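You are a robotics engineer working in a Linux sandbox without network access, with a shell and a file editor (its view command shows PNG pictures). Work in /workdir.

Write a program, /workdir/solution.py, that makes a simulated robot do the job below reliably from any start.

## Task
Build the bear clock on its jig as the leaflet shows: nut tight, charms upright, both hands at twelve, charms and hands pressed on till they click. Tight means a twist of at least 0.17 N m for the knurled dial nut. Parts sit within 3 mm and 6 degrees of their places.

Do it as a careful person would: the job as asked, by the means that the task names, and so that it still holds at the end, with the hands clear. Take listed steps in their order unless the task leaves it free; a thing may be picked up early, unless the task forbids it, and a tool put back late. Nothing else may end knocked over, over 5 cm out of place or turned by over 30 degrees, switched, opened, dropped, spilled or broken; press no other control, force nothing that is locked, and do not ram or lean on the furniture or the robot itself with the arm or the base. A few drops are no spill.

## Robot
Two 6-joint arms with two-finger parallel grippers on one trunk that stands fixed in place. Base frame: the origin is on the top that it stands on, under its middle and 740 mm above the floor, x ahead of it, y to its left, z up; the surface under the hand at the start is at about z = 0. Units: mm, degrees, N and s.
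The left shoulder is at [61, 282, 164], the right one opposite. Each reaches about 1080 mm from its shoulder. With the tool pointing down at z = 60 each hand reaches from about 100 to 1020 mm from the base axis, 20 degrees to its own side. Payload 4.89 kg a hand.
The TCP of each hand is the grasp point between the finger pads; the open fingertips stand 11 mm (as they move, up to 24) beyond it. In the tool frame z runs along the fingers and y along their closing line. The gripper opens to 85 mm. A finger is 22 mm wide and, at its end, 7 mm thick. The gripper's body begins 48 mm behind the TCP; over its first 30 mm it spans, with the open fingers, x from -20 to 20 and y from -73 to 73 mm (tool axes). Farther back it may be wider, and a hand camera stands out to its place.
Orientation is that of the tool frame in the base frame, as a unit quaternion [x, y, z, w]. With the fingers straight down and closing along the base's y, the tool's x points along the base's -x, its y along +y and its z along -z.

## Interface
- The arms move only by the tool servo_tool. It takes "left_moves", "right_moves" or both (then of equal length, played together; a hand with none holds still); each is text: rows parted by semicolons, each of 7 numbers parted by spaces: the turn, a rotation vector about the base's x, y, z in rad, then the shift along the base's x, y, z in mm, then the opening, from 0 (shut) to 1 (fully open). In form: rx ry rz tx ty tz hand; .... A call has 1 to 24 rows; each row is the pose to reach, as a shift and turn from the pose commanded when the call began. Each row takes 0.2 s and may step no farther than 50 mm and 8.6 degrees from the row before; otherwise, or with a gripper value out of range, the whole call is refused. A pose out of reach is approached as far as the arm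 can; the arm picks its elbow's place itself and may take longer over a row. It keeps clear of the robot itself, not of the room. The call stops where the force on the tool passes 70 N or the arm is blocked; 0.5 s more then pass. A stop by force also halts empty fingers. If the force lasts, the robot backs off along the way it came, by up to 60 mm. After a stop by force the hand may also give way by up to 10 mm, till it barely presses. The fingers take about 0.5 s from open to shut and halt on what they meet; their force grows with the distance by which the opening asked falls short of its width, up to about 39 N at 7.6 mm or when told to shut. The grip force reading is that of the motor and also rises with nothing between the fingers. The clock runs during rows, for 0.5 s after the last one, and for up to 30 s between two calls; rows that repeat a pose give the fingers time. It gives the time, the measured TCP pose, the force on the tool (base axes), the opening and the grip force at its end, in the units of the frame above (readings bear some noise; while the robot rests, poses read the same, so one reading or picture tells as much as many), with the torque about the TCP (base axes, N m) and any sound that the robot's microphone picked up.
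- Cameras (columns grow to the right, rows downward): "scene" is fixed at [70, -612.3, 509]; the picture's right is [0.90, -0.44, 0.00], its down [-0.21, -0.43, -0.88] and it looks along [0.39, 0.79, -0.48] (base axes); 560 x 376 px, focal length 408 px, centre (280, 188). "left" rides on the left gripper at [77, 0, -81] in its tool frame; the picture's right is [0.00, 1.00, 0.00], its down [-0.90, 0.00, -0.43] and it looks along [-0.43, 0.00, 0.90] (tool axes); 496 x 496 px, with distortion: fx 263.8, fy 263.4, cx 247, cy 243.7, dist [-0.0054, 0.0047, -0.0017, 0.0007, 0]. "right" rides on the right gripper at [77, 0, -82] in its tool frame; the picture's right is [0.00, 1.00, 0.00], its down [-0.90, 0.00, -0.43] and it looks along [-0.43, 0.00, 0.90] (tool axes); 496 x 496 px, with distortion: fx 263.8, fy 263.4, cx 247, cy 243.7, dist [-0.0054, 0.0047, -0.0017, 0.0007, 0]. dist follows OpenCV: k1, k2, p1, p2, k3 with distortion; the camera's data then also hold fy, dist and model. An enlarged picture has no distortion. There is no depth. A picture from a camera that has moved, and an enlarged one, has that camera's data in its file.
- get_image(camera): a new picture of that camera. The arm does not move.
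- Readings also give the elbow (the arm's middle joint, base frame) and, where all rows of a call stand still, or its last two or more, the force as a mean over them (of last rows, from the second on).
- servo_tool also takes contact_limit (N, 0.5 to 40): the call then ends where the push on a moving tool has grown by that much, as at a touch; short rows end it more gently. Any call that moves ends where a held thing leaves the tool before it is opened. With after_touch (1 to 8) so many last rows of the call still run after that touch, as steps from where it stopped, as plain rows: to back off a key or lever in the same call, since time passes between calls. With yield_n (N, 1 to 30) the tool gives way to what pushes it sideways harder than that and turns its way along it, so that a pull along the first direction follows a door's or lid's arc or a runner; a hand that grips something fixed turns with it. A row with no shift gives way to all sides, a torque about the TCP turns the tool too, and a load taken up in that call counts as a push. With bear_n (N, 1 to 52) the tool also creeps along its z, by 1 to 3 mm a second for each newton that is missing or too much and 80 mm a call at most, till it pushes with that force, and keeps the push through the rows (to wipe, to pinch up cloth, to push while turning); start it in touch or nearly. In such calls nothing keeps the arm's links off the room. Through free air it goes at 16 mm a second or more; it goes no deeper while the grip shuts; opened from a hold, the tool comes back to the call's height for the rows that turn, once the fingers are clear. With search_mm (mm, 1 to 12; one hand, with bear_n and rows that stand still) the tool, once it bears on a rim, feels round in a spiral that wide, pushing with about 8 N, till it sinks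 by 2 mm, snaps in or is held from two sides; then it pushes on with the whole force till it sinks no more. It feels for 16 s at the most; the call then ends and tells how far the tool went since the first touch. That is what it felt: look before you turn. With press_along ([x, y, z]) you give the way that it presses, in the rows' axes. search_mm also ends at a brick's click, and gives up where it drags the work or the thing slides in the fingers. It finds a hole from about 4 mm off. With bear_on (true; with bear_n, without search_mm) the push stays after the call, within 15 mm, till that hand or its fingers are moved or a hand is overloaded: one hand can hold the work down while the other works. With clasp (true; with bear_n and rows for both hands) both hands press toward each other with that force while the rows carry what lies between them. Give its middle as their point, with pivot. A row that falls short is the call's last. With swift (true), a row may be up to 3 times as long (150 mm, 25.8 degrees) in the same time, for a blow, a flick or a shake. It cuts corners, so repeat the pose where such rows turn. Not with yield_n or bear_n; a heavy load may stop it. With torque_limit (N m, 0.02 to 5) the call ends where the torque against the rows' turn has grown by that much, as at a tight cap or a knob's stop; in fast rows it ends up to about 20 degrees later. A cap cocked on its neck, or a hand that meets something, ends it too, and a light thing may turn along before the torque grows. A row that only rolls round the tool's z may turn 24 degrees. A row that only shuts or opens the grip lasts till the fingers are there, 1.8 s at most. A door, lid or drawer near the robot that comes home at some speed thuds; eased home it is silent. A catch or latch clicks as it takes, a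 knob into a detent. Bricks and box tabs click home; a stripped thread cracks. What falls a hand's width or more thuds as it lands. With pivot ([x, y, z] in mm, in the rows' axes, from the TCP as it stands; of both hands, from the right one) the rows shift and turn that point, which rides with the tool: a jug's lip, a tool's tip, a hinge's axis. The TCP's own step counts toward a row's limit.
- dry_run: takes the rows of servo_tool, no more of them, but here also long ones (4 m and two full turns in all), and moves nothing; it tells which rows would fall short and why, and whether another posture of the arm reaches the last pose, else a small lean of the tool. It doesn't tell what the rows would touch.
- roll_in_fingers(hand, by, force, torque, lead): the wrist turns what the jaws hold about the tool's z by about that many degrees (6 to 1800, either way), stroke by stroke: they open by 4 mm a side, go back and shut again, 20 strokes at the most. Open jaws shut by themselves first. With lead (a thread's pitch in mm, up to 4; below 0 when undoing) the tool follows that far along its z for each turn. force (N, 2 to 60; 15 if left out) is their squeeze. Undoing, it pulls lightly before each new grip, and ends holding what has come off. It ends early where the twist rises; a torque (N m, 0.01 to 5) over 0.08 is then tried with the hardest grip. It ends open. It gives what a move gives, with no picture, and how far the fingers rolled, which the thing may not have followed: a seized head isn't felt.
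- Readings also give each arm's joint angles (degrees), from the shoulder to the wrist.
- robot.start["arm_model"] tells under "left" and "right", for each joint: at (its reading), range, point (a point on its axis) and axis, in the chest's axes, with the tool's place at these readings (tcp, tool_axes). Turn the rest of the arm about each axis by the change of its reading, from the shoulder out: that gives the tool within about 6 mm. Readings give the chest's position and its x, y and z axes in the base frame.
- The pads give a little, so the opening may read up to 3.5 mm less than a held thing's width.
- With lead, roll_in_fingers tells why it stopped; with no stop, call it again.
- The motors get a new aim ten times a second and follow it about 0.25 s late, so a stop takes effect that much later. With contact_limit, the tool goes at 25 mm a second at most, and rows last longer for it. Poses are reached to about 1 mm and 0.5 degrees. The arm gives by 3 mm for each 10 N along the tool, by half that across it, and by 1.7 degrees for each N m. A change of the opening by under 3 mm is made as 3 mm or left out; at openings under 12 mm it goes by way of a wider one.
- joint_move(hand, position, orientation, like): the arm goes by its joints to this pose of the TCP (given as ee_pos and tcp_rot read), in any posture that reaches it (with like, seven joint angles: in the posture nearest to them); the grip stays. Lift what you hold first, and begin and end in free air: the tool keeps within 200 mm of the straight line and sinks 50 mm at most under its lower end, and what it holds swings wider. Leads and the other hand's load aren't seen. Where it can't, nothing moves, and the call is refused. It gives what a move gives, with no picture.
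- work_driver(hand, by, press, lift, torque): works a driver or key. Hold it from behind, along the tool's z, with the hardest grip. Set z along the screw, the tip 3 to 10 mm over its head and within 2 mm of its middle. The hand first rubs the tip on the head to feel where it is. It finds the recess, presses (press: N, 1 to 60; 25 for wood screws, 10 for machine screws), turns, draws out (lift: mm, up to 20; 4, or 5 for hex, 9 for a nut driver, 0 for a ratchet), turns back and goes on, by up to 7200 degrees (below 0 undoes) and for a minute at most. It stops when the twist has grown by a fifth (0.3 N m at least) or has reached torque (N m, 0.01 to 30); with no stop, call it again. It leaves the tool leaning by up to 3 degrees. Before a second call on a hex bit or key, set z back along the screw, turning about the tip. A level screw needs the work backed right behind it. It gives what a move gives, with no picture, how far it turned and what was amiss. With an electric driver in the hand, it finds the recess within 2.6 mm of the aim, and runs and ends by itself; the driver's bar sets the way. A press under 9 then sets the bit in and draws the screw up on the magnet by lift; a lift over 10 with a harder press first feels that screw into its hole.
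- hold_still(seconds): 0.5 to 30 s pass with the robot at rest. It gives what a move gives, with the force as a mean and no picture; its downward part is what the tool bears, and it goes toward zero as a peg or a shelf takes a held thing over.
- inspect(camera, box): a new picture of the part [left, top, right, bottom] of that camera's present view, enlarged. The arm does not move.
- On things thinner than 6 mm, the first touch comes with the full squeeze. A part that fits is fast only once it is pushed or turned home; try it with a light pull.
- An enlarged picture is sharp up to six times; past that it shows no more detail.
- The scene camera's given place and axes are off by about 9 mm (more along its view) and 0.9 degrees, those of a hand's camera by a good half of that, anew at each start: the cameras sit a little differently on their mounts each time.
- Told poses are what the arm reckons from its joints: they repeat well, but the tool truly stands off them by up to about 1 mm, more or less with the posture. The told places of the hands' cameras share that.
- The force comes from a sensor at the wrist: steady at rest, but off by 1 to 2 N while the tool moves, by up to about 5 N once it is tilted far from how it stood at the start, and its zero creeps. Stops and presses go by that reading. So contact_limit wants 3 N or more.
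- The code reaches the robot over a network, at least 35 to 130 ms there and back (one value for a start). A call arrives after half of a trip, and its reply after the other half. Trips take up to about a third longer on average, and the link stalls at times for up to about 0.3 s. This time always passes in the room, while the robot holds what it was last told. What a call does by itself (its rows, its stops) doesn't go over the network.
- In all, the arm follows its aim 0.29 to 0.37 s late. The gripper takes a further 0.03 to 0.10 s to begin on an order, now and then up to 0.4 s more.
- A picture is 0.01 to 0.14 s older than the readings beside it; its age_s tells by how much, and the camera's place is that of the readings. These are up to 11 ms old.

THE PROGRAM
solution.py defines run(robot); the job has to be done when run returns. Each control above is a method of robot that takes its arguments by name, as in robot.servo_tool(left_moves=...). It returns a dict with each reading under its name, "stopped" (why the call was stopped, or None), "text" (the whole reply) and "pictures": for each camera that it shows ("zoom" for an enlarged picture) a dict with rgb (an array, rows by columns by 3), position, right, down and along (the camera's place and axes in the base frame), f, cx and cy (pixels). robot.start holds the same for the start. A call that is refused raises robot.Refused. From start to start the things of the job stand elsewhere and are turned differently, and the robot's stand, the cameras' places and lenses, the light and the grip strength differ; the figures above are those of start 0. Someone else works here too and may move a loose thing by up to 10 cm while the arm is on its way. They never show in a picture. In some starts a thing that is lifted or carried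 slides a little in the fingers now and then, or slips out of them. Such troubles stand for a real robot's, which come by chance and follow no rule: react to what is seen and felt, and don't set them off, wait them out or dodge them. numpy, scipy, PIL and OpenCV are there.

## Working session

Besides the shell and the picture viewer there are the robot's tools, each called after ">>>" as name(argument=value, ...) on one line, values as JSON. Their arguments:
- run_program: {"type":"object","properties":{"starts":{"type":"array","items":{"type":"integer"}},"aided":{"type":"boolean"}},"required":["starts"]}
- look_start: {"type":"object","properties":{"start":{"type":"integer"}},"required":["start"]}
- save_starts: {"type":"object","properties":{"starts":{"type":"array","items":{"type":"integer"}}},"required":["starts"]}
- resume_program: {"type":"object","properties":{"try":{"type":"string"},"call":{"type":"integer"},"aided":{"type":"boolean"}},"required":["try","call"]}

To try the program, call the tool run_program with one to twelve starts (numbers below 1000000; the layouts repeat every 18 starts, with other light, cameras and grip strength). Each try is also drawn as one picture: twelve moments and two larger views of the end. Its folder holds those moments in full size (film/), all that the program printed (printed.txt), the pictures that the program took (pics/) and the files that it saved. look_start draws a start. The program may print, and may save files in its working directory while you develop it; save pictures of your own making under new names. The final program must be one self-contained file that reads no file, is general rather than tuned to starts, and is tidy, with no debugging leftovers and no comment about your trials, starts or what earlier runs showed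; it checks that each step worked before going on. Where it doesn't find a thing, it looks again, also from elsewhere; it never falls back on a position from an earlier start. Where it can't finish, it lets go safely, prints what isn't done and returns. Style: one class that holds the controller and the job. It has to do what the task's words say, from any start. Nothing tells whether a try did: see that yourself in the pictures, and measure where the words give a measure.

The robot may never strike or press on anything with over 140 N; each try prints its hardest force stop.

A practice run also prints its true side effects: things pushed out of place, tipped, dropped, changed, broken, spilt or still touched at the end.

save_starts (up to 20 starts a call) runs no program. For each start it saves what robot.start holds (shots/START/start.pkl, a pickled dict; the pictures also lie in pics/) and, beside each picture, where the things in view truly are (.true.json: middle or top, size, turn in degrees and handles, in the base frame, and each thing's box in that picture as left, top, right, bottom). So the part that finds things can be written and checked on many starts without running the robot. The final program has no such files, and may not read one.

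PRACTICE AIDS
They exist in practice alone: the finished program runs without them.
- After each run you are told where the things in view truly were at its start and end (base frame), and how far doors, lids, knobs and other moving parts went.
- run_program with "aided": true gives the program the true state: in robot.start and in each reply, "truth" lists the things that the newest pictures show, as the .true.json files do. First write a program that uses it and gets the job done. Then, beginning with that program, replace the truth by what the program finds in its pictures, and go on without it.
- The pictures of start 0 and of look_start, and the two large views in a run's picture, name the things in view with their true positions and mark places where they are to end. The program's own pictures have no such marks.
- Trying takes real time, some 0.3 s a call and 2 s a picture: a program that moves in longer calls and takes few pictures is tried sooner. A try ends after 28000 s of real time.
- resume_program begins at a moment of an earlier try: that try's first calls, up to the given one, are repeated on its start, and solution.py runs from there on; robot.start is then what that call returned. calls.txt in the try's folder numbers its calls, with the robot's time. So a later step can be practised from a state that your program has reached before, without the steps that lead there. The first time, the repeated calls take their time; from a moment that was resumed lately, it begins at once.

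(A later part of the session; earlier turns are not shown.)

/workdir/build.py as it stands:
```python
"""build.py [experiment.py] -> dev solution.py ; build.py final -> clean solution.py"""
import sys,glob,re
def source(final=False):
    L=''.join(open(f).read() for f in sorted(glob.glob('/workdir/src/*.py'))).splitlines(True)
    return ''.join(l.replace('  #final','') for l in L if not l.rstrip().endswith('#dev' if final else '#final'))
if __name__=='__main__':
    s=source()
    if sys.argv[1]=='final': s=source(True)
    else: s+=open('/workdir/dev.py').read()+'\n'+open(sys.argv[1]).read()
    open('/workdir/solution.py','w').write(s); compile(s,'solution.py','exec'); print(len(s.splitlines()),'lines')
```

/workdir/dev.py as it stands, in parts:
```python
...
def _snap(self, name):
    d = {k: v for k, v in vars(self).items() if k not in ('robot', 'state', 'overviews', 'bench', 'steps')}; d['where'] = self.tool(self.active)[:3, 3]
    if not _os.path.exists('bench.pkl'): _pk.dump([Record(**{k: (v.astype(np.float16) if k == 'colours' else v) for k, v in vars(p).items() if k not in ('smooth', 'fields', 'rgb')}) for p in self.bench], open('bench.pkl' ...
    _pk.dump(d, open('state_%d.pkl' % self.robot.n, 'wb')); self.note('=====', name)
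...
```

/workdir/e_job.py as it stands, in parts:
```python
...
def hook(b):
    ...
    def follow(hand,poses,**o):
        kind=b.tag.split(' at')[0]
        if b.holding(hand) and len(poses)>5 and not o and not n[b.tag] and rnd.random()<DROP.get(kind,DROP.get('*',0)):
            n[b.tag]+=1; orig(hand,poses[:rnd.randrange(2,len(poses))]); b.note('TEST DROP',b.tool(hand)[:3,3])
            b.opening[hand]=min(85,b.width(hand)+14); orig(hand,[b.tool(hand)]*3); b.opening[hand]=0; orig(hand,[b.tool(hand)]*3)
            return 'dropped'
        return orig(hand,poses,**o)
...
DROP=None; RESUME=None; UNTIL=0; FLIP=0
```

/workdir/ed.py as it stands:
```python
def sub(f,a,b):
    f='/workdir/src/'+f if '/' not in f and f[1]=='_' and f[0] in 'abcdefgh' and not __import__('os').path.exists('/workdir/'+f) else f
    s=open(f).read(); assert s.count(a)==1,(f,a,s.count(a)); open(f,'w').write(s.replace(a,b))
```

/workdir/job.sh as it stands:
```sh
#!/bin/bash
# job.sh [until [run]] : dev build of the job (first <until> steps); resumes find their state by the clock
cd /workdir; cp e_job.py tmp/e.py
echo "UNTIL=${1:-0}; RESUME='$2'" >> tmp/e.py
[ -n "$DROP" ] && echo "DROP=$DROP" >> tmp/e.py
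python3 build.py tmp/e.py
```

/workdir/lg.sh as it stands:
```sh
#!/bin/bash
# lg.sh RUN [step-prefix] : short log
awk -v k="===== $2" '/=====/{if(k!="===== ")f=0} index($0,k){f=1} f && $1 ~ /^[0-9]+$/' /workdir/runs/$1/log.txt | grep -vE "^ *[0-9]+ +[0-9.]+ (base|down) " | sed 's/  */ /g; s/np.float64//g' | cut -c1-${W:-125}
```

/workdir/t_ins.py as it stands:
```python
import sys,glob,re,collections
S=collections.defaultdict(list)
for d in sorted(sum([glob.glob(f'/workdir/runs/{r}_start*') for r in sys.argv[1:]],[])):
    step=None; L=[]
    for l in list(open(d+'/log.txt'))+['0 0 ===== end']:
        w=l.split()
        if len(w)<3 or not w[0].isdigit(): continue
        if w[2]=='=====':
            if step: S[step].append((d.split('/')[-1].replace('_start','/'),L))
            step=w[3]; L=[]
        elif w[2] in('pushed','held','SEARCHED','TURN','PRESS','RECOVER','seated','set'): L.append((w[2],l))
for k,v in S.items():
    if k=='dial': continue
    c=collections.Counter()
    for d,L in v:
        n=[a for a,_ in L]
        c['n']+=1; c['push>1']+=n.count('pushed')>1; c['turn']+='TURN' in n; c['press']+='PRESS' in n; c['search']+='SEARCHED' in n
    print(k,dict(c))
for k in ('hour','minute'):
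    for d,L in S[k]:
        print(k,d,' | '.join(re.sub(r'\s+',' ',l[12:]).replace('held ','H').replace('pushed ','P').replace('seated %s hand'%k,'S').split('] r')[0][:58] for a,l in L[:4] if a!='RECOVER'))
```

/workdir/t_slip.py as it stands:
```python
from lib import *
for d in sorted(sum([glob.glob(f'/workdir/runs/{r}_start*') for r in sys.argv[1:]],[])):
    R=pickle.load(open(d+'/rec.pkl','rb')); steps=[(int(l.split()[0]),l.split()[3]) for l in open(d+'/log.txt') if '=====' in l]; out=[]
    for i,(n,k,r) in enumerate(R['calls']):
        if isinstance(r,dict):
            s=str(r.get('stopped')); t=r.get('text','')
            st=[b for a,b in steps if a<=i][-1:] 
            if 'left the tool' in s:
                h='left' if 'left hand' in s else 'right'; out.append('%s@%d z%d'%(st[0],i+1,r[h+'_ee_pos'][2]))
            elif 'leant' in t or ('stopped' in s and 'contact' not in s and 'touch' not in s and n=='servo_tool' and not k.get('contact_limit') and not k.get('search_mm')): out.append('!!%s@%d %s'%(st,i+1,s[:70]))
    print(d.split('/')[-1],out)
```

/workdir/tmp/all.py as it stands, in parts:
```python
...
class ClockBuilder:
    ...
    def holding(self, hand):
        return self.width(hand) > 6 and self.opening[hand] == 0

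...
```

>>> run_program(starts=[72,73,74,75,76,77,78,79,80,81,82,83])

```text
start 72: the program ran to its end; ended at 87 s after 54 calls; force stops 0; side effects: none; picture: runs/035_start72/film.png
truly, at the start (base frame, mm): clock movement middle [503.0, 72.0, 27.0], turned -174.0 degrees; bear dial middle [260.0, 584.0, 65.0], turned -55.0 degrees; knurled dial nut middle [498.0, -44.0, 5.0], turned 157.0 degrees; pegged bear middle [317.0, 94.0, 10.0], turned 116.0 degrees; pegged bear middle [265.0, 8.0, 16.0], turned -95.0 degrees; pegged bear middle [255.0, -47.0, 16.0], turned -107.0 degrees; pegged bear middle [245.0, -102.0, 16.0], turned -94.0 degrees; pegged heart middle [173.0, -59.0, 9.0], turned -31.0 degrees; pegged heart middle [546.0, 238.0, 9.0], turned 2.0 degrees; pegged heart middle [508.0, 159.0, 9.0], turned 92.0 degrees; pegged heart middle [140.0, 166.0, 9.0], turned -167.0 degrees; pegged star middle [274.0, -219.0, 9.0], turned -91.0 degrees; pegged star middle [436.0, 261.0, 9.0], turned 62.0 degrees; pegged star middle [178.0, 59.0, 9.0], turned 38.0 degrees; pegged star middle [324.0, -203.0, 9.0], turned -162.0 degrees; hour hand middle [641.0, -64.0, 5.0], turned -159.0 degrees
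truly, at the end (base frame, mm): clock movement middle [503.0, 72.0, 27.0], turned -174.0 degrees; bear dial middle [260.0, 584.0, 65.0], turned -55.0 degrees; knurled dial nut middle [498.0, -44.0, 5.0], turned 157.0 degrees; pegged bear middle [317.0, 94.0, 10.0], turned 116.0 degrees; pegged bear middle [265.0, 8.0, 16.0], turned -95.0 degrees; pegged bear middle [255.0, -47.0, 16.0], turned -107.0 degrees; pegged bear middle [245.0, -102.0, 16.0], turned -94.0 degrees; pegged heart middle [173.0, -59.0, 9.0], turned -31.0 degrees; pegged heart middle [546.0, 238.0, 9.0], turned 2.0 degrees; pegged heart middle [508.0, 159.0, 9.0], turned 92.0 degrees; pegged heart middle [140.0, 166.0, 9.0], turned -167.0 degrees; pegged star middle [274.0, -219.0, 9.0], turned -91.0 degrees; pegged star middle [436.0, 261.0, 9.0], turned 62.0 degrees; pegged star middle [178.0, 59.0, 9.0], turned 38.0 degrees; pegged star middle [324.0, -203.0, 9.0], turned -162.0 degrees; hour hand middle [641.0, -64.0, 5.0], turned -159.0 degrees
Traceback (most recent call last):
  File "solution.py", line 2034, in run
    try: experiment(r)
         ~~~~~~~~~~^^^
  File "solution.py", line 2065, in experiment
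    b.build()
    ~~~~~~~^^
  File "solution.py", line 1983, in build
    self.snap(steps[0][0]); self.tag = steps[0][0]  #dev
    ~~~~~~~~~^^^^^^^^^^^^^
  File "solution.py", line 2024, in _snap
    _pk.dump(d, open('state_%d.pkl' % self.robot.n, 'wb')); self.note('=====', name)
    ~~~~~~~~^^^^^^^^^^^^^^^^^^^^^^^^^^^^^^^^^^^^^^^^^^^^^^
AttributeError: Can't get local object 'hook.<locals>.follow'

cpu 11 s

start 73: the program ran to its end; ended at 88 s after 54 calls; force stops 0; side effects: none; picture: runs/035_start73/film.png
truly, at the start (base frame, mm): clock movement middle [576.0, -38.0, 27.0], turned -69.0 degrees; bear dial middle [269.0, 533.0, 65.0], turned -85.0 degrees; knurled dial nut middle [460.0, 188.0, 5.0], turned 64.0 degrees; pegged bear middle [298.0, 128.0, 9.0], turned -156.0 degrees; pegged bear middle [230.0, 13.0, 16.0], turned -85.0 degrees; pegged bear middle [230.0, -43.0, 16.0], turned -97.0 degrees; pegged bear middle [230.0, -99.0, 16.0], turned -84.0 degrees; pegged heart middle [552.0, 273.0, 9.0], turned -31.0 degrees; pegged heart middle [159.0, -27.0, 9.0], turned -61.0 degrees; pegged heart middle [118.0, 27.0, 9.0], turned 173.0 degrees; pegged star middle [292.0, -186.0, 9.0], turned 87.0 degrees; pegged star middle [340.0, -213.0, 9.0], turned 97.0 degrees; pegged star middle [488.0, 270.0, 9.0], turned -9.0 degrees; pegged star middle [427.0, 135.0, 9.0], turned -115.0 degrees; hour hand middle [476.0, 27.0, 5.0], turned 43.0 degrees; minute hand middle [497.0, -157.0, 6.0], turned 127.0 degrees
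truly, at the end (base frame, mm): clock movement middle [576.0, -38.0, 27.0], turned -69.0 degrees; bear dial middle [269.0, 533.0, 65.0], turned -85.0 degrees; knurled dial nut middle [460.0, 188.0, 5.0], turned 64.0 degrees; pegged bear middle [298.0, 128.0, 9.0], turned -156.0 degrees; pegged bear middle [230.0, 13.0, 16.0], turned -85.0 degrees; pegged bear middle [230.0, -43.0, 16.0], turned -97.0 degrees; pegged bear middle [230.0, -99.0, 16.0], turned -84.0 degrees; pegged heart middle [552.0, 273.0, 9.0], turned -31.0 degrees; pegged heart middle [75.0, 112.0, 9.0], turned 131.0 degrees; pegged heart middle [159.0, -27.0, 9.0], turned -61.0 degrees; pegged heart middle [118.0, 27.0, 9.0], turned 173.0 degrees; pegged star middle [292.0, -186.0, 9.0], turned 87.0 degrees; pegged star middle [340.0, -213.0, 9.0], turned 97.0 degrees; pegged star middle [488.0, 270.0, 9.0], turned -9.0 degrees; pegged star middle [427.0, 135.0, 9.0], turned -115.0 degrees; hour hand middle [476.0, 27.0, 5.0], turned 43.0 degrees
Traceback (most recent call last):
  File "solution.py", line 2034, in run
    try: experiment(r)
         ~~~~~~~~~~^^^
  File "solution.py", line 2065, in experiment
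    b.build()
    ~~~~~~~^^
  File "solution.py", line 1983, in build
    self.snap(steps[0][0]); self.tag = steps[0][0]  #dev
    ~~~~~~~~~^^^^^^^^^^^^^
  File "solution.py", line 2024, in _snap
    _pk.dump(d, open('state_%d.pkl' % self.robot.n, 'wb')); self.note('=====', name)
    ~~~~~~~~^^^^^^^^^^^^^^^^^^^^^^^^^^^^^^^^^^^^^^^^^^^^^^
AttributeError: Can't get local object 'hook.<locals>.follow'

cpu 9 s

start 74: the program ran to its end; ended at 92 s after 54 calls; force stops 0; side effects: none; picture: runs/035_start74/film.png
truly, at the start (base frame, mm): clock movement middle [440.0, 178.0, 27.0], turned 161.0 degrees; bear dial middle [340.0, 636.0, 65.0], turned -106.0 degrees; knurled dial nut middle [529.0, 44.0, 5.0], turned -115.0 degrees; pegged bear middle [284.0, 206.0, 10.0], turned -86.0 degrees; pegged bear middle [230.0, 113.0, 16.0], turned -85.0 degrees; pegged bear middle [230.0, 57.0, 16.0], turned -97.0 degrees; pegged bear middle [251.0, -76.0, 9.0], turned 1.0 degrees; pegged heart middle [452.0, 283.0, 9.0], turned -77.0 degrees; pegged heart middle [541.0, -42.0, 9.0], turned 8.0 degrees; pegged heart middle [526.0, 97.0, 9.0], turned -2.0 degrees; pegged star middle [177.0, 254.0, 9.0], turned -95.0 degrees; pegged star middle [120.0, 118.0, 9.0], turned 90.0 degrees; pegged star middle [459.0, 91.0, 9.0], turned -9.0 degrees; pegged star middle [563.0, 158.0, 9.0], turned 2.0 degrees; hour hand middle [463.0, 29.0, 5.0], turned -69.0 degrees; minute hand middle [473.0, -39.0, 6.0], turned -128.0 degrees
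truly, at the end (base frame, mm): clock movement middle [440.0, 178.0, 27.0], turned 161.0 degrees; bear dial middle [340.0, 636.0, 65.0], turned -106.0 degrees; knurled dial nut middle [529.0, 44.0, 5.0], turned -115.0 degrees; pegged bear middle [284.0, 206.0, 10.0], turned -86.0 degrees; pegged bear middle [230.0, 113.0, 16.0], turned -85.0 degrees; pegged bear middle [230.0, 57.0, 16.0], turned -97.0 degrees; pegged bear middle [251.0, -76.0, 9.0], turned 1.0 degrees; pegged heart middle [262.0, 513.0, 9.0], turned 84.0 degrees; pegged heart middle [452.0, 283.0, 9.0], turned -77.0 degrees; pegged heart middle [541.0, -42.0, 9.0], turned 8.0 degrees; pegged heart middle [526.0, 97.0, 9.0], turned -2.0 degrees; pegged star middle [177.0, 254.0, 9.0], turned -95.0 degrees; pegged star middle [120.0, 118.0, 9.0], turned 90.0 degrees; pegged star middle [459.0, 91.0, 9.0], turned -9.0 degrees; pegged star middle [563.0, 158.0, 9.0], turned 2.0 degrees; hour hand middle [463.0, 29.0, 5.0], turned -69.0 degrees
Traceback (most recent call last):
  File "solution.py", line 2034, in run
    try: experiment(r)
         ~~~~~~~~~~^^^
  File "solution.py", line 2065, in experiment
    b.build()
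    ~~~~~~~^^
  File "solution.py", line 1983, in build
    self.snap(steps[0][0]); self.tag = steps[0][0]  #dev
    ~~~~~~~~~^^^^^^^^^^^^^
  File "solution.py", line 2024, in _snap
    _pk.dump(d, open('state_%d.pkl' % self.robot.n, 'wb')); self.note('=====', name)
    ~~~~~~~~^^^^^^^^^^^^^^^^^^^^^^^^^^^^^^^^^^^^^^^^^^^^^^
AttributeError: Can't get local object 'hook.<locals>.follow'

cpu 10 s

start 75: the program ran to its end; ended at 86 s after 54 calls; force stops 0; side effects: none; picture: runs/035_start75/film.png
truly, at the start (base frame, mm): clock movement middle [582.0, -278.0, 27.0], turned 148.0 degrees; bear dial middle [496.0, 447.0, 5.0], turned 141.0 degrees; knurled dial nut middle [433.0, -30.0, 5.0], turned -98.0 degrees; pegged bear middle [240.0, -253.0, 10.0], turned -4.0 degrees; pegged heart middle [426.0, 148.0, 8.0], turned 31.0 degrees; pegged heart middle [500.0, 217.0, 9.0], turned -42.0 degrees; pegged star middle [469.0, 50.0, 9.0], turned -84.0 degrees; pegged star middle [555.0, -68.0, 9.0], turned -32.0 degrees; hour hand middle [490.0, -53.0, 5.0], turned 38.0 degrees; minute hand middle [618.0, -121.0, 6.0], turned -22.0 degrees; leaflet middle [686.0, 180.0, 133.0], turned -90.0 degrees; thumb nut middle [435.0, -380.0, 7.0], turned -90.0 degrees; thumb nut middle [375.0, -380.0, 7.0], turned -90.0 degrees; bridge bar middle [400.0, -450.0, 6.0], turned -90.0 degrees; bridge bar middle [400.0, -520.0, 6.0], turned -90.0 degrees; top bearing middle [305.0, -380.0, 16.0], turned -95.0 degrees
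truly, at the end (base frame, mm): clock movement middle [582.0, -278.0, 27.0], turned 148.0 degrees; bear dial middle [496.0, 447.0, 5.0], turned 141.0 degrees; knurled dial nut middle [433.0, -30.0, 5.0], turned -98.0 degrees; pegged bear middle [96.0, 96.0, 9.0], turned -20.0 degrees; pegged bear middle [233.0, -104.0, 16.0], turned -84.0 degrees; pegged bear middle [235.0, -160.0, 16.0], turned -95.0 degrees; pegged bear middle [240.0, -253.0, 10.0], turned -4.0 degrees; pegged heart middle [93.0, -37.0, 9.0], turned -152.0 degrees; pegged heart middle [426.0, 148.0, 8.0], turned 31.0 degrees; pegged heart middle [500.0, 217.0, 9.0], turned -42.0 degrees; pegged heart middle [322.0, -259.0, 9.0], turned -142.0 degrees; pegged star middle [469.0, 50.0, 9.0], turned -84.0 degrees; pegged star middle [555.0, -68.0, 9.0], turned -32.0 degrees; pegged star middle [127.0, -124.0, 9.0], turned 130.0 degrees; pegged star middle [265.0, -6.0, 8.0], turned 36.0 degrees; hour hand middle [490.0, -53.0, 5.0], turned 38.0 degrees
Traceback (most recent call last):
  File "solution.py", line 2034, in run
    try: experiment(r)
         ~~~~~~~~~~^^^
  File "solution.py", line 2065, in experiment
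    b.build()
    ~~~~~~~^^
  File "solution.py", line 1983, in build
    self.snap(steps[0][0]); self.tag = steps[0][0]  #dev
    ~~~~~~~~~^^^^^^^^^^^^^
  File "solution.py", line 2024, in _snap
    _pk.dump(d, open('state_%d.pkl' % self.robot.n, 'wb')); self.note('=====', name)
    ~~~~~~~~^^^^^^^^^^^^^^^^^^^^^^^^^^^^^^^^^^^^^^^^^^^^^^
AttributeError: Can't get local object 'hook.<locals>.follow'

cpu 11 s

start 76: the program ran to its end; ended at 85 s after 54 calls; force stops 0; side effects: none; picture: runs/035_start76/film.png
truly, at the start (base frame, mm): clock movement middle [537.0, 124.0, 27.0], turned 107.0 degrees; bear dial middle [232.0, 639.0, 65.0], turned -90.0 degrees; knurled dial nut middle [424.0, 83.0, 5.0], turned 0.0 degrees; pegged bear middle [77.0, 179.0, 9.0], turned -16.0 degrees; pegged bear middle [133.0, 198.0, 9.0], turned -60.0 degrees; pegged bear middle [230.0, 57.0, 16.0], turned -97.0 degrees; pegged bear middle [108.0, 11.0, 9.0], turned -104.0 degrees; pegged heart middle [65.0, 70.0, 9.0], turned 157.0 degrees; pegged heart middle [316.0, 211.0, 9.0], turned -4.0 degrees; pegged heart middle [125.0, 84.0, 9.0], turned 138.0 degrees; pegged heart middle [234.0, -86.0, 9.0], turned 43.0 degrees; pegged star middle [454.0, 162.0, 9.0], turned -88.0 degrees; pegged star middle [495.0, 247.0, 9.0], turned 132.0 degrees; pegged star middle [175.0, 343.0, 8.0], turned 45.0 degrees; pegged star middle [261.0, 208.0, 10.0], turned -147.0 degrees; hour hand middle [441.0, 41.0, 5.0], turned -80.0 degrees
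truly, at the end (base frame, mm): clock movement middle [537.0, 124.0, 27.0], turned 107.0 degrees; bear dial middle [232.0, 639.0, 65.0], turned -90.0 degrees; knurled dial nut middle [424.0, 83.0, 5.0], turned 0.0 degrees; pegged bear middle [133.0, 198.0, 9.0], turned -60.0 degrees; pegged bear middle [230.0, 57.0, 16.0], turned -97.0 degrees; pegged heart middle [316.0, 211.0, 9.0], turned -4.0 degrees; pegged heart middle [234.0, -86.0, 9.0], turned 43.0 degrees; pegged star middle [454.0, 162.0, 9.0], turned -88.0 degrees; pegged star middle [495.0, 247.0, 9.0], turned 132.0 degrees; pegged star middle [175.0, 343.0, 8.0], turned 45.0 degrees; pegged star middle [261.0, 208.0, 10.0], turned -147.0 degrees; hour hand middle [441.0, 41.0, 5.0], turned -80.0 degrees; minute hand middle [444.0, -89.0, 6.0], turned -32.0 degrees
Traceback (most recent call last):
  File "solution.py", line 2034, in run
    try: experiment(r)
         ~~~~~~~~~~^^^
  File "solution.py", line 2065, in experiment
    b.build()
    ~~~~~~~^^
  File "solution.py", line 1983, in build
    self.snap(steps[0][0]); self.tag = steps[0][0]  #dev
    ~~~~~~~~~^^^^^^^^^^^^^
  File "solution.py", line 2024, in _snap
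    _pk.dump(d, open('state_%d.pkl' % self.robot.n, 'wb')); self.note('=====', name)
    ~~~~~~~~^^^^^^^^^^^^^^^^^^^^^^^^^^^^^^^^^^^^^^^^^^^^^^
AttributeError: Can't get local object 'hook.<locals>.follow'

cpu 9 s

start 77: the program ran to its end; ended at 94 s after 56 calls; force stops 0; side effects: none; picture: runs/035_start77/film.png
truly, at the start (base frame, mm): clock movement middle [476.0, 118.0, 27.0], turned 98.0 degrees; bear dial middle [382.0, 505.0, 65.0], turned -89.0 degrees; knurled dial nut middle [399.0, 107.0, 5.0], turned 174.0 degrees; pegged bear middle [89.0, 50.0, 9.0], turned 56.0 degrees; pegged bear middle [180.0, 7.0, 16.0], turned -97.0 degrees; pegged bear middle [101.0, -66.0, 9.0], turned 74.0 degrees; pegged heart middle [274.0, -150.0, 9.0], turned 94.0 degrees; pegged heart middle [381.0, 250.0, 8.0], turned 22.0 degrees; pegged heart middle [406.0, 190.0, 9.0], turned -177.0 degrees; pegged heart middle [374.0, 60.0, 9.0], turned -3.0 degrees; pegged star middle [396.0, 370.0, 9.0], turned 11.0 degrees; pegged star middle [74.0, -121.0, 9.0], turned -153.0 degrees; pegged star middle [59.0, 232.0, 9.0], turned -22.0 degrees; hour hand middle [378.0, -22.0, 5.0], turned -81.0 degrees; minute hand middle [547.0, -61.0, 6.0], turned -142.0 degrees; wooden block middle [384.0, 505.0, 30.0], turned -89.0 degrees
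truly, at the end (base frame, mm): clock movement middle [476.0, 118.0, 27.0], turned 98.0 degrees; bear dial middle [382.0, 505.0, 65.0], turned -89.0 degrees; knurled dial nut middle [399.0, 107.0, 5.0], turned 174.0 degrees; pegged bear middle [141.0, 95.0, 9.0], turned 94.0 degrees; pegged bear middle [89.0, 50.0, 9.0], turned 56.0 degrees; pegged bear middle [180.0, 7.0, 16.0], turned -97.0 degrees; pegged bear middle [101.0, -66.0, 9.0], turned 74.0 degrees; pegged heart middle [274.0, -150.0, 9.0], turned 94.0 degrees; pegged heart middle [381.0, 250.0, 8.0], turned 22.0 degrees; pegged heart middle [406.0, 190.0, 9.0], turned -177.0 degrees; pegged heart middle [374.0, 60.0, 9.0], turned -3.0 degrees; pegged star middle [227.0, 490.0, 9.0], turned 73.0 degrees; pegged star middle [396.0, 370.0, 9.0], turned 11.0 degrees; pegged star middle [74.0, -121.0, 9.0], turned -153.0 degrees; pegged star middle [59.0, 232.0, 9.0], turned -22.0 degrees; hour hand middle [378.0, -22.0, 5.0], turned -81.0 degrees
Traceback (most recent call last):
  File "solution.py", line 2034, in run
    try: experiment(r)
         ~~~~~~~~~~^^^
  File "solution.py", line 2065, in experiment
    b.build()
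    ~~~~~~~^^
  File "solution.py", line 1983, in build
    self.snap(steps[0][0]); self.tag = steps[0][0]  #dev
    ~~~~~~~~~^^^^^^^^^^^^^
  File "solution.py", line 2024, in _snap
    _pk.dump(d, open('state_%d.pkl' % self.robot.n, 'wb')); self.note('=====', name)
    ~~~~~~~~^^^^^^^^^^^^^^^^^^^^^^^^^^^^^^^^^^^^^^^^^^^^^^
AttributeError: Can't get local object 'hook.<locals>.follow'

cpu 11 s

start 78: the program ran to its end; ended at 97 s after 56 calls; force stops 0; side effects: none; picture: runs/035_start78/film.png
truly, at the start (base frame, mm): clock movement middle [449.0, 711.0, 27.0], turned -132.0 degrees; bear dial middle [320.0, 1053.0, 65.0], turned -80.0 degrees; knurled dial nut middle [425.0, 622.0, 5.0], turned -57.0 degrees; pegged bear middle [156.0, 676.0, 9.0], turned 30.0 degrees; pegged bear middle [193.0, 404.0, 9.0], turned -73.0 degrees; pegged heart middle [534.0, 485.0, 9.0], turned -2.0 degrees; pegged heart middle [414.0, 525.0, 9.0], turned 158.0 degrees; pegged heart middle [481.0, 439.0, 9.0], turned 150.0 degrees; pegged heart middle [281.0, 337.0, 9.0], turned -79.0 degrees; pegged star middle [432.0, 834.0, 9.0], turned -108.0 degrees; pegged star middle [429.0, 341.0, 9.0], turned -53.0 degrees; pegged star middle [354.0, 561.0, 9.0], turned -65.0 degrees; pegged star middle [368.0, 656.0, 9.0], turned 94.0 degrees; hour hand middle [507.0, 527.0, 5.0], turned -77.0 degrees; minute hand middle [412.0, 454.0, 6.0], turned 177.0 degrees; wooden block middle [322.0, 1053.0, 30.0], turned -80.0 degrees
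truly, at the end (base frame, mm): clock movement middle [449.0, 711.0, 27.0], turned -132.0 degrees; bear dial middle [320.0, 1053.0, 65.0], turned -80.0 degrees; knurled dial nut middle [425.0, 622.0, 5.0], turned -57.0 degrees; pegged bear middle [156.0, 676.0, 9.0], turned 30.0 degrees; pegged bear middle [89.0, 581.0, 9.0], turned -19.0 degrees; pegged bear middle [141.0, 509.0, 10.0], turned -149.0 degrees; pegged bear middle [193.0, 404.0, 9.0], turned -73.0 degrees; pegged heart middle [534.0, 485.0, 9.0], turned -2.0 degrees; pegged heart middle [414.0, 525.0, 9.0], turned 158.0 degrees; pegged heart middle [481.0, 439.0, 9.0], turned 150.0 degrees; pegged heart middle [281.0, 337.0, 9.0], turned -79.0 degrees; pegged star middle [432.0, 834.0, 9.0], turned -108.0 degrees; pegged star middle [429.0, 341.0, 9.0], turned -53.0 degrees; pegged star middle [354.0, 561.0, 9.0], turned -65.0 degrees; pegged star middle [368.0, 656.0, 9.0], turned 94.0 degrees; hour hand middle [507.0, 527.0, 5.0], turned -77.0 degrees
Traceback (most recent call last):
  File "solution.py", line 2034, in run
    try: experiment(r)
         ~~~~~~~~~~^^^
  File "solution.py", line 2065, in experiment
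    b.build()
    ~~~~~~~^^
  File "solution.py", line 1983, in build
    self.snap(steps[0][0]); self.tag = steps[0][0]  #dev
    ~~~~~~~~~^^^^^^^^^^^^^
  File "solution.py", line 2024, in _snap
    _pk.dump(d, open('state_%d.pkl' % self.robot.n, 'wb')); self.note('=====', name)
    ~~~~~~~~^^^^^^^^^^^^^^^^^^^^^^^^^^^^^^^^^^^^^^^^^^^^^^
AttributeError: Can't get local object 'hook.<locals>.follow'

cpu 9 s

start 79: the program ran to its end; ended at 91 s after 56 calls; force stops 0; side effects: none; picture: runs/035_start79/film.png
truly, at the start (base frame, mm): clock movement middle [270.0, 241.0, 27.0], turned -91.0 degrees; bear dial middle [149.0, 1027.0, 65.0], turned -65.0 degrees; knurled dial nut middle [411.0, 532.0, 5.0], turned 64.0 degrees; pegged bear middle [83.0, 670.0, 9.0], turned -35.0 degrees; pegged bear middle [180.0, 407.0, 16.0], turned -97.0 degrees; pegged bear middle [180.0, 351.0, 16.0], turned -84.0 degrees; pegged heart middle [169.0, 275.0, 9.0], turned 20.0 degrees; pegged heart middle [487.0, 475.0, 9.0], turned -86.0 degrees; pegged star middle [459.0, 426.0, 8.0], turned -27.0 degrees; pegged star middle [351.0, 545.0, 9.0], turned -159.0 degrees; pegged star middle [438.0, 679.0, 9.0], turned 80.0 degrees; pegged star middle [433.0, 622.0, 9.0], turned -102.0 degrees; minute hand middle [499.0, 330.0, 6.0], turned 132.0 degrees; leaflet middle [649.0, -160.0, 133.0], turned -90.0 degrees; wooden block middle [150.0, 1028.0, 30.0], turned -65.0 degrees; crank middle [363.0, -341.0, 10.0], turned 0.0 degrees
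truly, at the end (base frame, mm): clock movement middle [270.0, 241.0, 27.0], turned -91.0 degrees; bear dial middle [149.0, 1027.0, 65.0], turned -65.0 degrees; knurled dial nut middle [411.0, 532.0, 5.0], turned 64.0 degrees; pegged bear middle [83.0, 670.0, 9.0], turned -35.0 degrees; pegged bear middle [180.0, 463.0, 16.0], turned -85.0 degrees; pegged bear middle [180.0, 407.0, 16.0], turned -97.0 degrees; pegged bear middle [180.0, 351.0, 16.0], turned -84.0 degrees; pegged heart middle [117.0, 521.0, 9.0], turned 63.0 degrees; pegged heart middle [169.0, 275.0, 9.0], turned 20.0 degrees; pegged heart middle [487.0, 475.0, 9.0], turned -86.0 degrees; pegged heart middle [30.0, 538.0, 9.0], turned -114.0 degrees; pegged star middle [459.0, 426.0, 8.0], turned -27.0 degrees; pegged star middle [351.0, 545.0, 9.0], turned -159.0 degrees; pegged star middle [438.0, 679.0, 9.0], turned 80.0 degrees; pegged star middle [433.0, 622.0, 9.0], turned -102.0 degrees; minute hand middle [499.0, 330.0, 6.0], turned 132.0 degrees
Traceback (most recent call last):
  File "solution.py", line 2034, in run
    try: experiment(r)
         ~~~~~~~~~~^^^
  File "solution.py", line 2065, in experiment
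    b.build()
    ~~~~~~~^^
  File "solution.py", line 1983, in build
    self.snap(steps[0][0]); self.tag = steps[0][0]  #dev
    ~~~~~~~~~^^^^^^^^^^^^^
  File "solution.py", line 2024, in _snap
    _pk.dump(d, open('state_%d.pkl' % self.robot.n, 'wb')); self.note('=====', name)
    ~~~~~~~~^^^^^^^^^^^^^^^^^^^^^^^^^^^^^^^^^^^^^^^^^^^^^^
AttributeError: Can't get local object 'hook.<locals>.follow'

cpu 8 s

start 80: the program ran to its end; ended at 93 s after 55 calls; force stops 0; side effects: none; picture: runs/035_start80/film.png
truly, at the start (base frame, mm): clock movement middle [450.0, 169.0, 27.0], turned -87.0 degrees; knurled dial nut middle [476.0, 82.0, 5.0], turned -106.0 degrees; pegged bear middle [170.0, 197.0, 9.0], turned -14.0 degrees; pegged bear middle [113.0, 176.0, 9.0], turned 142.0 degrees; pegged bear middle [153.0, -24.0, 9.0], turned -13.0 degrees; pegged heart middle [302.0, 237.0, 8.0], turned 37.0 degrees; pegged heart middle [435.0, 329.0, 9.0], turned 2.0 degrees; pegged heart middle [86.0, -42.0, 9.0], turned -85.0 degrees; pegged heart middle [421.0, 78.0, 9.0], turned -19.0 degrees; pegged star middle [540.0, 139.0, 9.0], turned 94.0 degrees; pegged star middle [537.0, 33.0, 9.0], turned 122.0 degrees; pegged star middle [500.0, 312.0, 9.0], turned -151.0 degrees; pegged star middle [359.0, 217.0, 9.0], turned 47.0 degrees; hour hand middle [451.0, 23.0, 5.0], turned -79.0 degrees; minute hand middle [392.0, -71.0, 6.0], turned -66.0 degrees; leaflet middle [698.0, 355.0, 133.0], turned -91.0 degrees
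truly, at the end (base frame, mm): clock movement middle [450.0, 169.0, 27.0], turned -87.0 degrees; bear dial middle [277.0, 615.0, 46.0], turned -83.0 degrees; knurled dial nut middle [476.0, 82.0, 5.0], turned -106.0 degrees; pegged bear middle [170.0, 197.0, 9.0], turned -14.0 degrees; pegged bear middle [113.0, 176.0, 9.0], turned 142.0 degrees; pegged bear middle [153.0, -24.0, 9.0], turned -13.0 degrees; pegged heart middle [302.0, 237.0, 8.0], turned 37.0 degrees; pegged heart middle [435.0, 329.0, 9.0], turned 2.0 degrees; pegged heart middle [86.0, -42.0, 9.0], turned -85.0 degrees; pegged heart middle [421.0, 78.0, 9.0], turned -19.0 degrees; pegged star middle [540.0, 139.0, 9.0], turned 94.0 degrees; pegged star middle [500.0, 312.0, 9.0], turned -151.0 degrees; pegged star middle [359.0, 217.0, 9.0], turned 47.0 degrees; wooden block middle [188.0, 546.0, 30.0], turned -75.0 degrees; drying board middle [285.0, 85.0, 7.0], turned -90.0 degrees; leaflet middle [698.0, 355.0, 133.0], turned -91.0 degrees
Traceback (most recent call last):
  File "solution.py", line 2034, in run
    try: experiment(r)
         ~~~~~~~~~~^^^
  File "solution.py", line 2065, in experiment
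    b.build()
    ~~~~~~~^^
  File "solution.py", line 1983, in build
    self.snap(steps[0][0]); self.tag = steps[0][0]  #dev
    ~~~~~~~~~^^^^^^^^^^^^^
  File "solution.py", line 2024, in _snap
    _pk.dump(d, open('state_%d.pkl' % self.robot.n, 'wb')); self.note('=====', name)
    ~~~~~~~~^^^^^^^^^^^^^^^^^^^^^^^^^^^^^^^^^^^^^^^^^^^^^^
AttributeError: Can't get local object 'hook.<locals>.follow'

cpu 12 s

start 81: the program ran to its end; ended at 89 s after 54 calls; force stops 0; side effects: none; picture: runs/035_start81/film.png
truly, at the start (base frame, mm): clock movement middle [508.0, 372.0, 27.0], turned -9.0 degrees; bear dial middle [246.0, 606.0, 65.0], turned -78.0 degrees; knurled dial nut middle [409.0, 151.0, 5.0], turned 164.0 degrees; pegged bear middle [230.0, 169.0, 16.0], turned -90.0 degrees; pegged bear middle [97.0, 165.0, 9.0], turned 77.0 degrees; pegged bear middle [147.0, 101.0, 9.0], turned 3.0 degrees; pegged bear middle [89.0, -8.0, 9.0], turned -20.0 degrees; pegged heart middle [601.0, 102.0, 9.0], turned 177.0 degrees; pegged heart middle [272.0, -99.0, 9.0], turned 83.0 degrees; pegged heart middle [509.0, 243.0, 9.0], turned -32.0 degrees; pegged heart middle [512.0, 164.0, 9.0], turned -174.0 degrees; pegged star middle [132.0, -103.0, 9.0], turned -58.0 degrees; pegged star middle [454.0, 281.0, 9.0], turned 132.0 degrees; pegged star middle [506.0, 76.0, 9.0], turned -147.0 degrees; pegged star middle [151.0, 195.0, 9.0], turned -120.0 degrees; hour hand middle [432.0, 92.0, 5.0], turned 57.0 degrees
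truly, at the end (base frame, mm): clock movement middle [508.0, 372.0, 27.0], turned -9.0 degrees; bear dial middle [246.0, 606.0, 65.0], turned -78.0 degrees; knurled dial nut middle [409.0, 151.0, 5.0], turned 164.0 degrees; pegged bear middle [230.0, 169.0, 16.0], turned -90.0 degrees; pegged bear middle [97.0, 165.0, 9.0], turned 77.0 degrees; pegged bear middle [147.0, 101.0, 9.0], turned 3.0 degrees; pegged bear middle [89.0, -8.0, 9.0], turned -20.0 degrees; pegged heart middle [601.0, 102.0, 9.0], turned 177.0 degrees; pegged heart middle [272.0, -99.0, 9.0], turned 83.0 degrees; pegged heart middle [509.0, 243.0, 9.0], turned -32.0 degrees; pegged heart middle [512.0, 164.0, 9.0], turned -174.0 degrees; pegged star middle [132.0, -103.0, 9.0], turned -58.0 degrees; pegged star middle [454.0, 281.0, 9.0], turned 132.0 degrees; pegged star middle [506.0, 76.0, 9.0], turned -147.0 degrees; pegged star middle [151.0, 195.0, 9.0], turned -120.0 degrees; hour hand middle [432.0, 92.0, 5.0], turned 57.0 degrees
Traceback (most recent call last):
  File "solution.py", line 2034, in run
    try: experiment(r)
         ~~~~~~~~~~^^^
  File "solution.py", line 2065, in experiment
    b.build()
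    ~~~~~~~^^
  File "solution.py", line 1983, in build
    self.snap(steps[0][0]); self.tag = steps[0][0]  #dev
    ~~~~~~~~~^^^^^^^^^^^^^
  File "solution.py", line 2024, in _snap
    _pk.dump(d, open('state_%d.pkl' % self.robot.n, 'wb')); self.note('=====', name)
    ~~~~~~~~^^^^^^^^^^^^^^^^^^^^^^^^^^^^^^^^^^^^^^^^^^^^^^
AttributeError: Can't get local object 'hook.<locals>.follow'

cpu 10 s

start 82: the program ran to its end; ended at 89 s after 54 calls; force stops 0; side effects: none; picture: runs/035_start82/film.png
truly, at the start (base frame, mm): clock movement middle [557.0, 54.0, 27.0], turned -30.0 degrees; bear dial middle [350.0, 692.0, 65.0], turned -119.0 degrees; knurled dial nut middle [424.0, 152.0, 5.0], turned -75.0 degrees; pegged bear middle [258.0, 215.0, 9.0], turned 94.0 degrees; pegged bear middle [49.0, 177.0, 9.0], turned -154.0 degrees; pegged bear middle [230.0, 57.0, 16.0], turned -97.0 degrees; pegged bear middle [207.0, -95.0, 9.0], turned 156.0 degrees; pegged heart middle [425.0, 350.0, 9.0], turned -161.0 degrees; pegged heart middle [204.0, 231.0, 9.0], turned -52.0 degrees; pegged heart middle [359.0, 226.0, 9.0], turned 138.0 degrees; pegged heart middle [154.0, 213.0, 9.0], turned -174.0 degrees; pegged star middle [490.0, 289.0, 9.0], turned 161.0 degrees; pegged star middle [154.0, 90.0, 9.0], turned 12.0 degrees; pegged star middle [491.0, 219.0, 9.0], turned 148.0 degrees; pegged star middle [475.0, 110.0, 9.0], turned 33.0 degrees; hour hand middle [440.0, 18.0, 5.0], turned 68.0 degrees
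truly, at the end (base frame, mm): clock movement middle [557.0, 54.0, 27.0], turned -30.0 degrees; bear dial middle [350.0, 692.0, 65.0], turned -119.0 degrees; knurled dial nut middle [424.0, 152.0, 5.0], turned -75.0 degrees; pegged bear middle [258.0, 215.0, 9.0], turned 94.0 degrees; pegged bear middle [49.0, 177.0, 9.0], turned -154.0 degrees; pegged bear middle [230.0, 57.0, 16.0], turned -97.0 degrees; pegged bear middle [207.0, -95.0, 9.0], turned 156.0 degrees; pegged heart middle [425.0, 350.0, 9.0], turned -161.0 degrees; pegged heart middle [204.0, 231.0, 9.0], turned -52.0 degrees; pegged heart middle [359.0, 226.0, 9.0], turned 138.0 degrees; pegged heart middle [154.0, 213.0, 9.0], turned -174.0 degrees; pegged star middle [490.0, 289.0, 9.0], turned 161.0 degrees; pegged star middle [154.0, 90.0, 9.0], turned 12.0 degrees; pegged star middle [491.0, 219.0, 9.0], turned 148.0 degrees; pegged star middle [475.0, 110.0, 9.0], turned 33.0 degrees; hour hand middle [440.0, 18.0, 5.0], turned 68.0 degrees
Traceback (most recent call last):
  File "solution.py", line 2034, in run
    try: experiment(r)
         ~~~~~~~~~~^^^
  File "solution.py", line 2065, in experiment
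    b.build()
    ~~~~~~~^^
  File "solution.py", line 1983, in build
    self.snap(steps[0][0]); self.tag = steps[0][0]  #dev
    ~~~~~~~~~^^^^^^^^^^^^^
  File "solution.py", line 2024, in _snap
    _pk.dump(d, open('state_%d.pkl' % self.robot.n, 'wb')); self.note('=====', name)
    ~~~~~~~~^^^^^^^^^^^^^^^^^^^^^^^^^^^^^^^^^^^^^^^^^^^^^^
AttributeError: Can't get local object 'hook.<locals>.follow'

cpu 11 s

start 83: the program ran to its end; ended at 88 s after 54 calls; force stops 0; side effects: none; picture: runs/035_start83/film.png
truly, at the start (base frame, mm): clock movement middle [517.0, 313.0, 27.0], turned -115.0 degrees; bear dial middle [391.0, 641.0, 65.0], turned -101.0 degrees; knurled dial nut middle [477.0, 93.0, 5.0], turned 119.0 degrees; pegged bear middle [310.0, 233.0, 10.0], turned -32.0 degrees; pegged bear middle [228.0, 171.0, 16.0], turned 35.0 degrees; pegged bear middle [44.0, 109.0, 9.0], turned 124.0 degrees; pegged heart middle [474.0, 143.0, 9.0], turned -100.0 degrees; pegged heart middle [83.0, 212.0, 9.0], turned -51.0 degrees; pegged heart middle [527.0, 45.0, 9.0], turned -1.0 degrees; pegged heart middle [285.0, 114.0, 16.0], turned 163.0 degrees; pegged star middle [433.0, 342.0, 9.0], turned 38.0 degrees; pegged star middle [418.0, 172.0, 9.0], turned 128.0 degrees; pegged star middle [174.0, -95.0, 9.0], turned 93.0 degrees; pegged star middle [405.0, 97.0, 9.0], turned 107.0 degrees; hour hand middle [462.0, 17.0, 5.0], turned -78.0 degrees; minute hand middle [341.0, -115.0, 6.0], turned -43.0 degrees
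truly, at the end (base frame, mm): clock movement middle [517.0, 313.0, 27.0], turned -115.0 degrees; bear dial middle [391.0, 641.0, 65.0], turned -101.0 degrees; knurled dial nut middle [477.0, 93.0, 5.0], turned 119.0 degrees; pegged bear middle [310.0, 233.0, 10.0], turned -32.0 degrees; pegged bear middle [228.0, 171.0, 16.0], turned 35.0 degrees; pegged bear middle [118.0, 89.0, 9.0], turned -87.0 degrees; pegged bear middle [44.0, 109.0, 9.0], turned 124.0 degrees; pegged heart middle [474.0, 143.0, 9.0], turned -100.0 degrees; pegged heart middle [83.0, 212.0, 9.0], turned -51.0 degrees; pegged heart middle [285.0, 114.0, 16.0], turned 163.0 degrees; pegged star middle [433.0, 342.0, 9.0], turned 38.0 degrees; pegged star middle [418.0, 172.0, 9.0], turned 128.0 degrees; pegged star middle [174.0, -95.0, 9.0], turned 93.0 degrees; pegged star middle [405.0, 97.0, 9.0], turned 107.0 degrees; drying board middle [285.0, 85.0, 7.0], turned -90.0 degrees; wooden block middle [393.0, 640.0, 30.0], turned -101.0 degrees
Traceback (most recent call last):
  File "solution.py", line 2034, in run
    try: experiment(r)
         ~~~~~~~~~~^^^
  File "solution.py", line 2065, in experiment
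    b.build()
    ~~~~~~~^^
  File "solution.py", line 1983, in build
    self.snap(steps[0][0]); self.tag = steps[0][0]  #dev
    ~~~~~~~~~^^^^^^^^^^^^^
  File "solution.py", line 2024, in _snap
    _pk.dump(d, open('state_%d.pkl' % self.robot.n, 'wb')); self.note('=====', name)
    ~~~~~~~~^^^^^^^^^^^^^^^^^^^^^^^^^^^^^^^^^^^^^^^^^^^^^^
AttributeError: Can't get local object 'hook.<locals>.follow'

cpu 10 s
```

```bash
cd /workdir && sed -i "s/'overviews', 'bench', 'steps')/'overviews', 'bench', 'steps', 'follow')/" dev.py
DROP="{'dial':0.55}" ./job.sh 2
```

```text
2081 lines
```

>>> run_program(starts=[72])

```text
start 72: the program ran to its end; ended at 283 s after 174 calls; force stops 0; side effects: none; picture: runs/036_start72/film.png
truly, at the start (base frame, mm): clock movement middle [503.0, 72.0, 27.0], turned -174.0 degrees; bear dial middle [260.0, 584.0, 65.0], turned -55.0 degrees; knurled dial nut middle [498.0, -44.0, 5.0], turned 157.0 degrees; pegged bear middle [317.0, 94.0, 10.0], turned 116.0 degrees; pegged bear middle [265.0, 8.0, 16.0], turned -95.0 degrees; pegged bear middle [255.0, -47.0, 16.0], turned -107.0 degrees; pegged bear middle [245.0, -102.0, 16.0], turned -94.0 degrees; pegged heart middle [173.0, -59.0, 9.0], turned -31.0 degrees; pegged heart middle [546.0, 238.0, 9.0], turned 2.0 degrees; pegged heart middle [508.0, 159.0, 9.0], turned 92.0 degrees; pegged heart middle [140.0, 166.0, 9.0], turned -167.0 degrees; pegged star middle [274.0, -219.0, 9.0], turned -91.0 degrees; pegged star middle [436.0, 261.0, 9.0], turned 62.0 degrees; pegged star middle [178.0, 59.0, 9.0], turned 38.0 degrees; pegged star middle [324.0, -203.0, 9.0], turned -162.0 degrees; hour hand middle [641.0, -64.0, 5.0], turned -159.0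 degrees
truly, at the end (base frame, mm): clock movement middle [316.0, 260.0, 73.0], turned -89.0 degrees; bear dial middle [308.0, 260.0, 67.0], turned -89.0 degrees; knurled dial nut middle [498.0, -44.0, 5.0], turned 157.0 degrees; pegged bear middle [317.0, 94.0, 10.0], turned 116.0 degrees; pegged bear middle [265.0, 8.0, 16.0], turned -95.0 degrees; pegged bear middle [255.0, -47.0, 16.0], turned -107.0 degrees; pegged bear middle [245.0, -102.0, 16.0], turned -94.0 degrees; pegged heart middle [173.0, -59.0, 9.0], turned -31.0 degrees; pegged heart middle [546.0, 238.0, 9.0], turned 2.0 degrees; pegged heart middle [508.0, 159.0, 9.0], turned 92.0 degrees; pegged heart middle [140.0, 166.0, 9.0], turned -167.0 degrees; pegged star middle [274.0, -219.0, 9.0], turned -91.0 degrees; pegged star middle [436.0, 261.0, 9.0], turned 62.0 degrees; pegged star middle [178.0, 59.0, 9.0], turned 38.0 degrees; pegged star middle [324.0, -203.0, 9.0], turned -162.0 degrees; hour hand middle [641.0, -64.0, 5.0], turned -159.0 degrees
The clock is built.
done 2 clock 282.9
cpu 20 s
```

```bash
cd /workdir; ./lg.sh 036_start72 dial | head -50
```

```text
 96 157.4 ===== dial
 104 175.5 spindle 0.56 (0.3 0.3 0.6 yaw 1.6 tilt 0.0)
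 110 185.5 dial again 0.73 (258.2 582.5 70.2 yaw -55.1 tilt 0.2)
 110 185.5 dial grip left False 0 (79.5 90.6 0.5 yaw 48.8 tilt 25.0)
 115 192.4 dial standoff 0.93 (258.4 582.3 69.8 yaw -55.0 tilt 0.0)
 118 197.5 shut 53.6 54.0
 119 199.6 TEST DROP [378.3 568.1 110.1]
 127 210.3 dial again 0.76 (257.3 581.9 70.2 yaw -55.3 tilt 0.3)
 127 210.3 dial grip left False 0 (79.5 90.6 0.5 yaw 48.8 tilt 25.0)
 132 217.2 dial standoff 0.91 (257.3 581.9 69.9 yaw -55.2 tilt 0.1)
 135 221.9 shut 53.6 54.0
 138 226.4 dial held 0.95 (257.4 582.2 144.5 yaw -54.9 tilt 2.4) (-0.3 -0.5 -5.3 yaw 0.3 tilt 2.3)
 141 232.8 dial held 0.97 (304.8 260.7 141.2 yaw -88.6 tilt 0.1) (-0.5 -0.2 -0.4 yaw -0.1 tilt 0.2)
 145 237.0 dial held 0.98 (305.3 259.8 118.6 yaw -88.6 tilt 0.1) (0.1 -0.1 0.0 yaw -0.0 tilt 0.1)
 149 240.6 dial held 0.97 (306.4 260.5 119.6 yaw -88.6 tilt 0.2) (0.1 -0.0 -0.1 yaw 0.1 tilt 0.1)
 153 246.0 dial held 0.97 (305.4 259.9 91.5 yaw -88.6 tilt 0.3) (0.1 0.0 -0.5 yaw -0.1 tilt 0.2)
 157 251.6 dial held 0.96 (305.7 260.9 72.1 yaw -88.5 tilt 0.1) (-0.4 0.0 0.6 yaw 0.1 tilt 0.1)
 165 261.9 dial again 0.72 (305.5 261.1 72.2 yaw -88.6 tilt 0.1)
```

```bash
cd /workdir && python3 - <<'E'
from ed import sub
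sub('/workdir/e_job.py',"        if b.holding(hand) and len(poses)>5 and not o and not n[b.tag] and rnd.random()<DROP.get(kind,DROP.get('*',0)):\n            n[b.tag]+=1; orig(hand,poses[:rnd.randrange(2,len(poses))])",
"        chance=b.holding(hand) and len(poses)>5 and not o and not n[b.tag]; n['c'+kind]+=chance\n        if chance and rnd.random()<DROP.get(kind,DROP.get('*',0))*(n['cdial']**2 if kind=='dial' else 1):\n            n[b.tag]+=1; orig(hand,poses[:rnd.randrange(len(poses)//2 if n['cdial']==1 and kind=='dial' else 2,len(poses))])")
E
DROP="{'dial':0.25}" ./job.sh 2
```

```text
2082 lines
```

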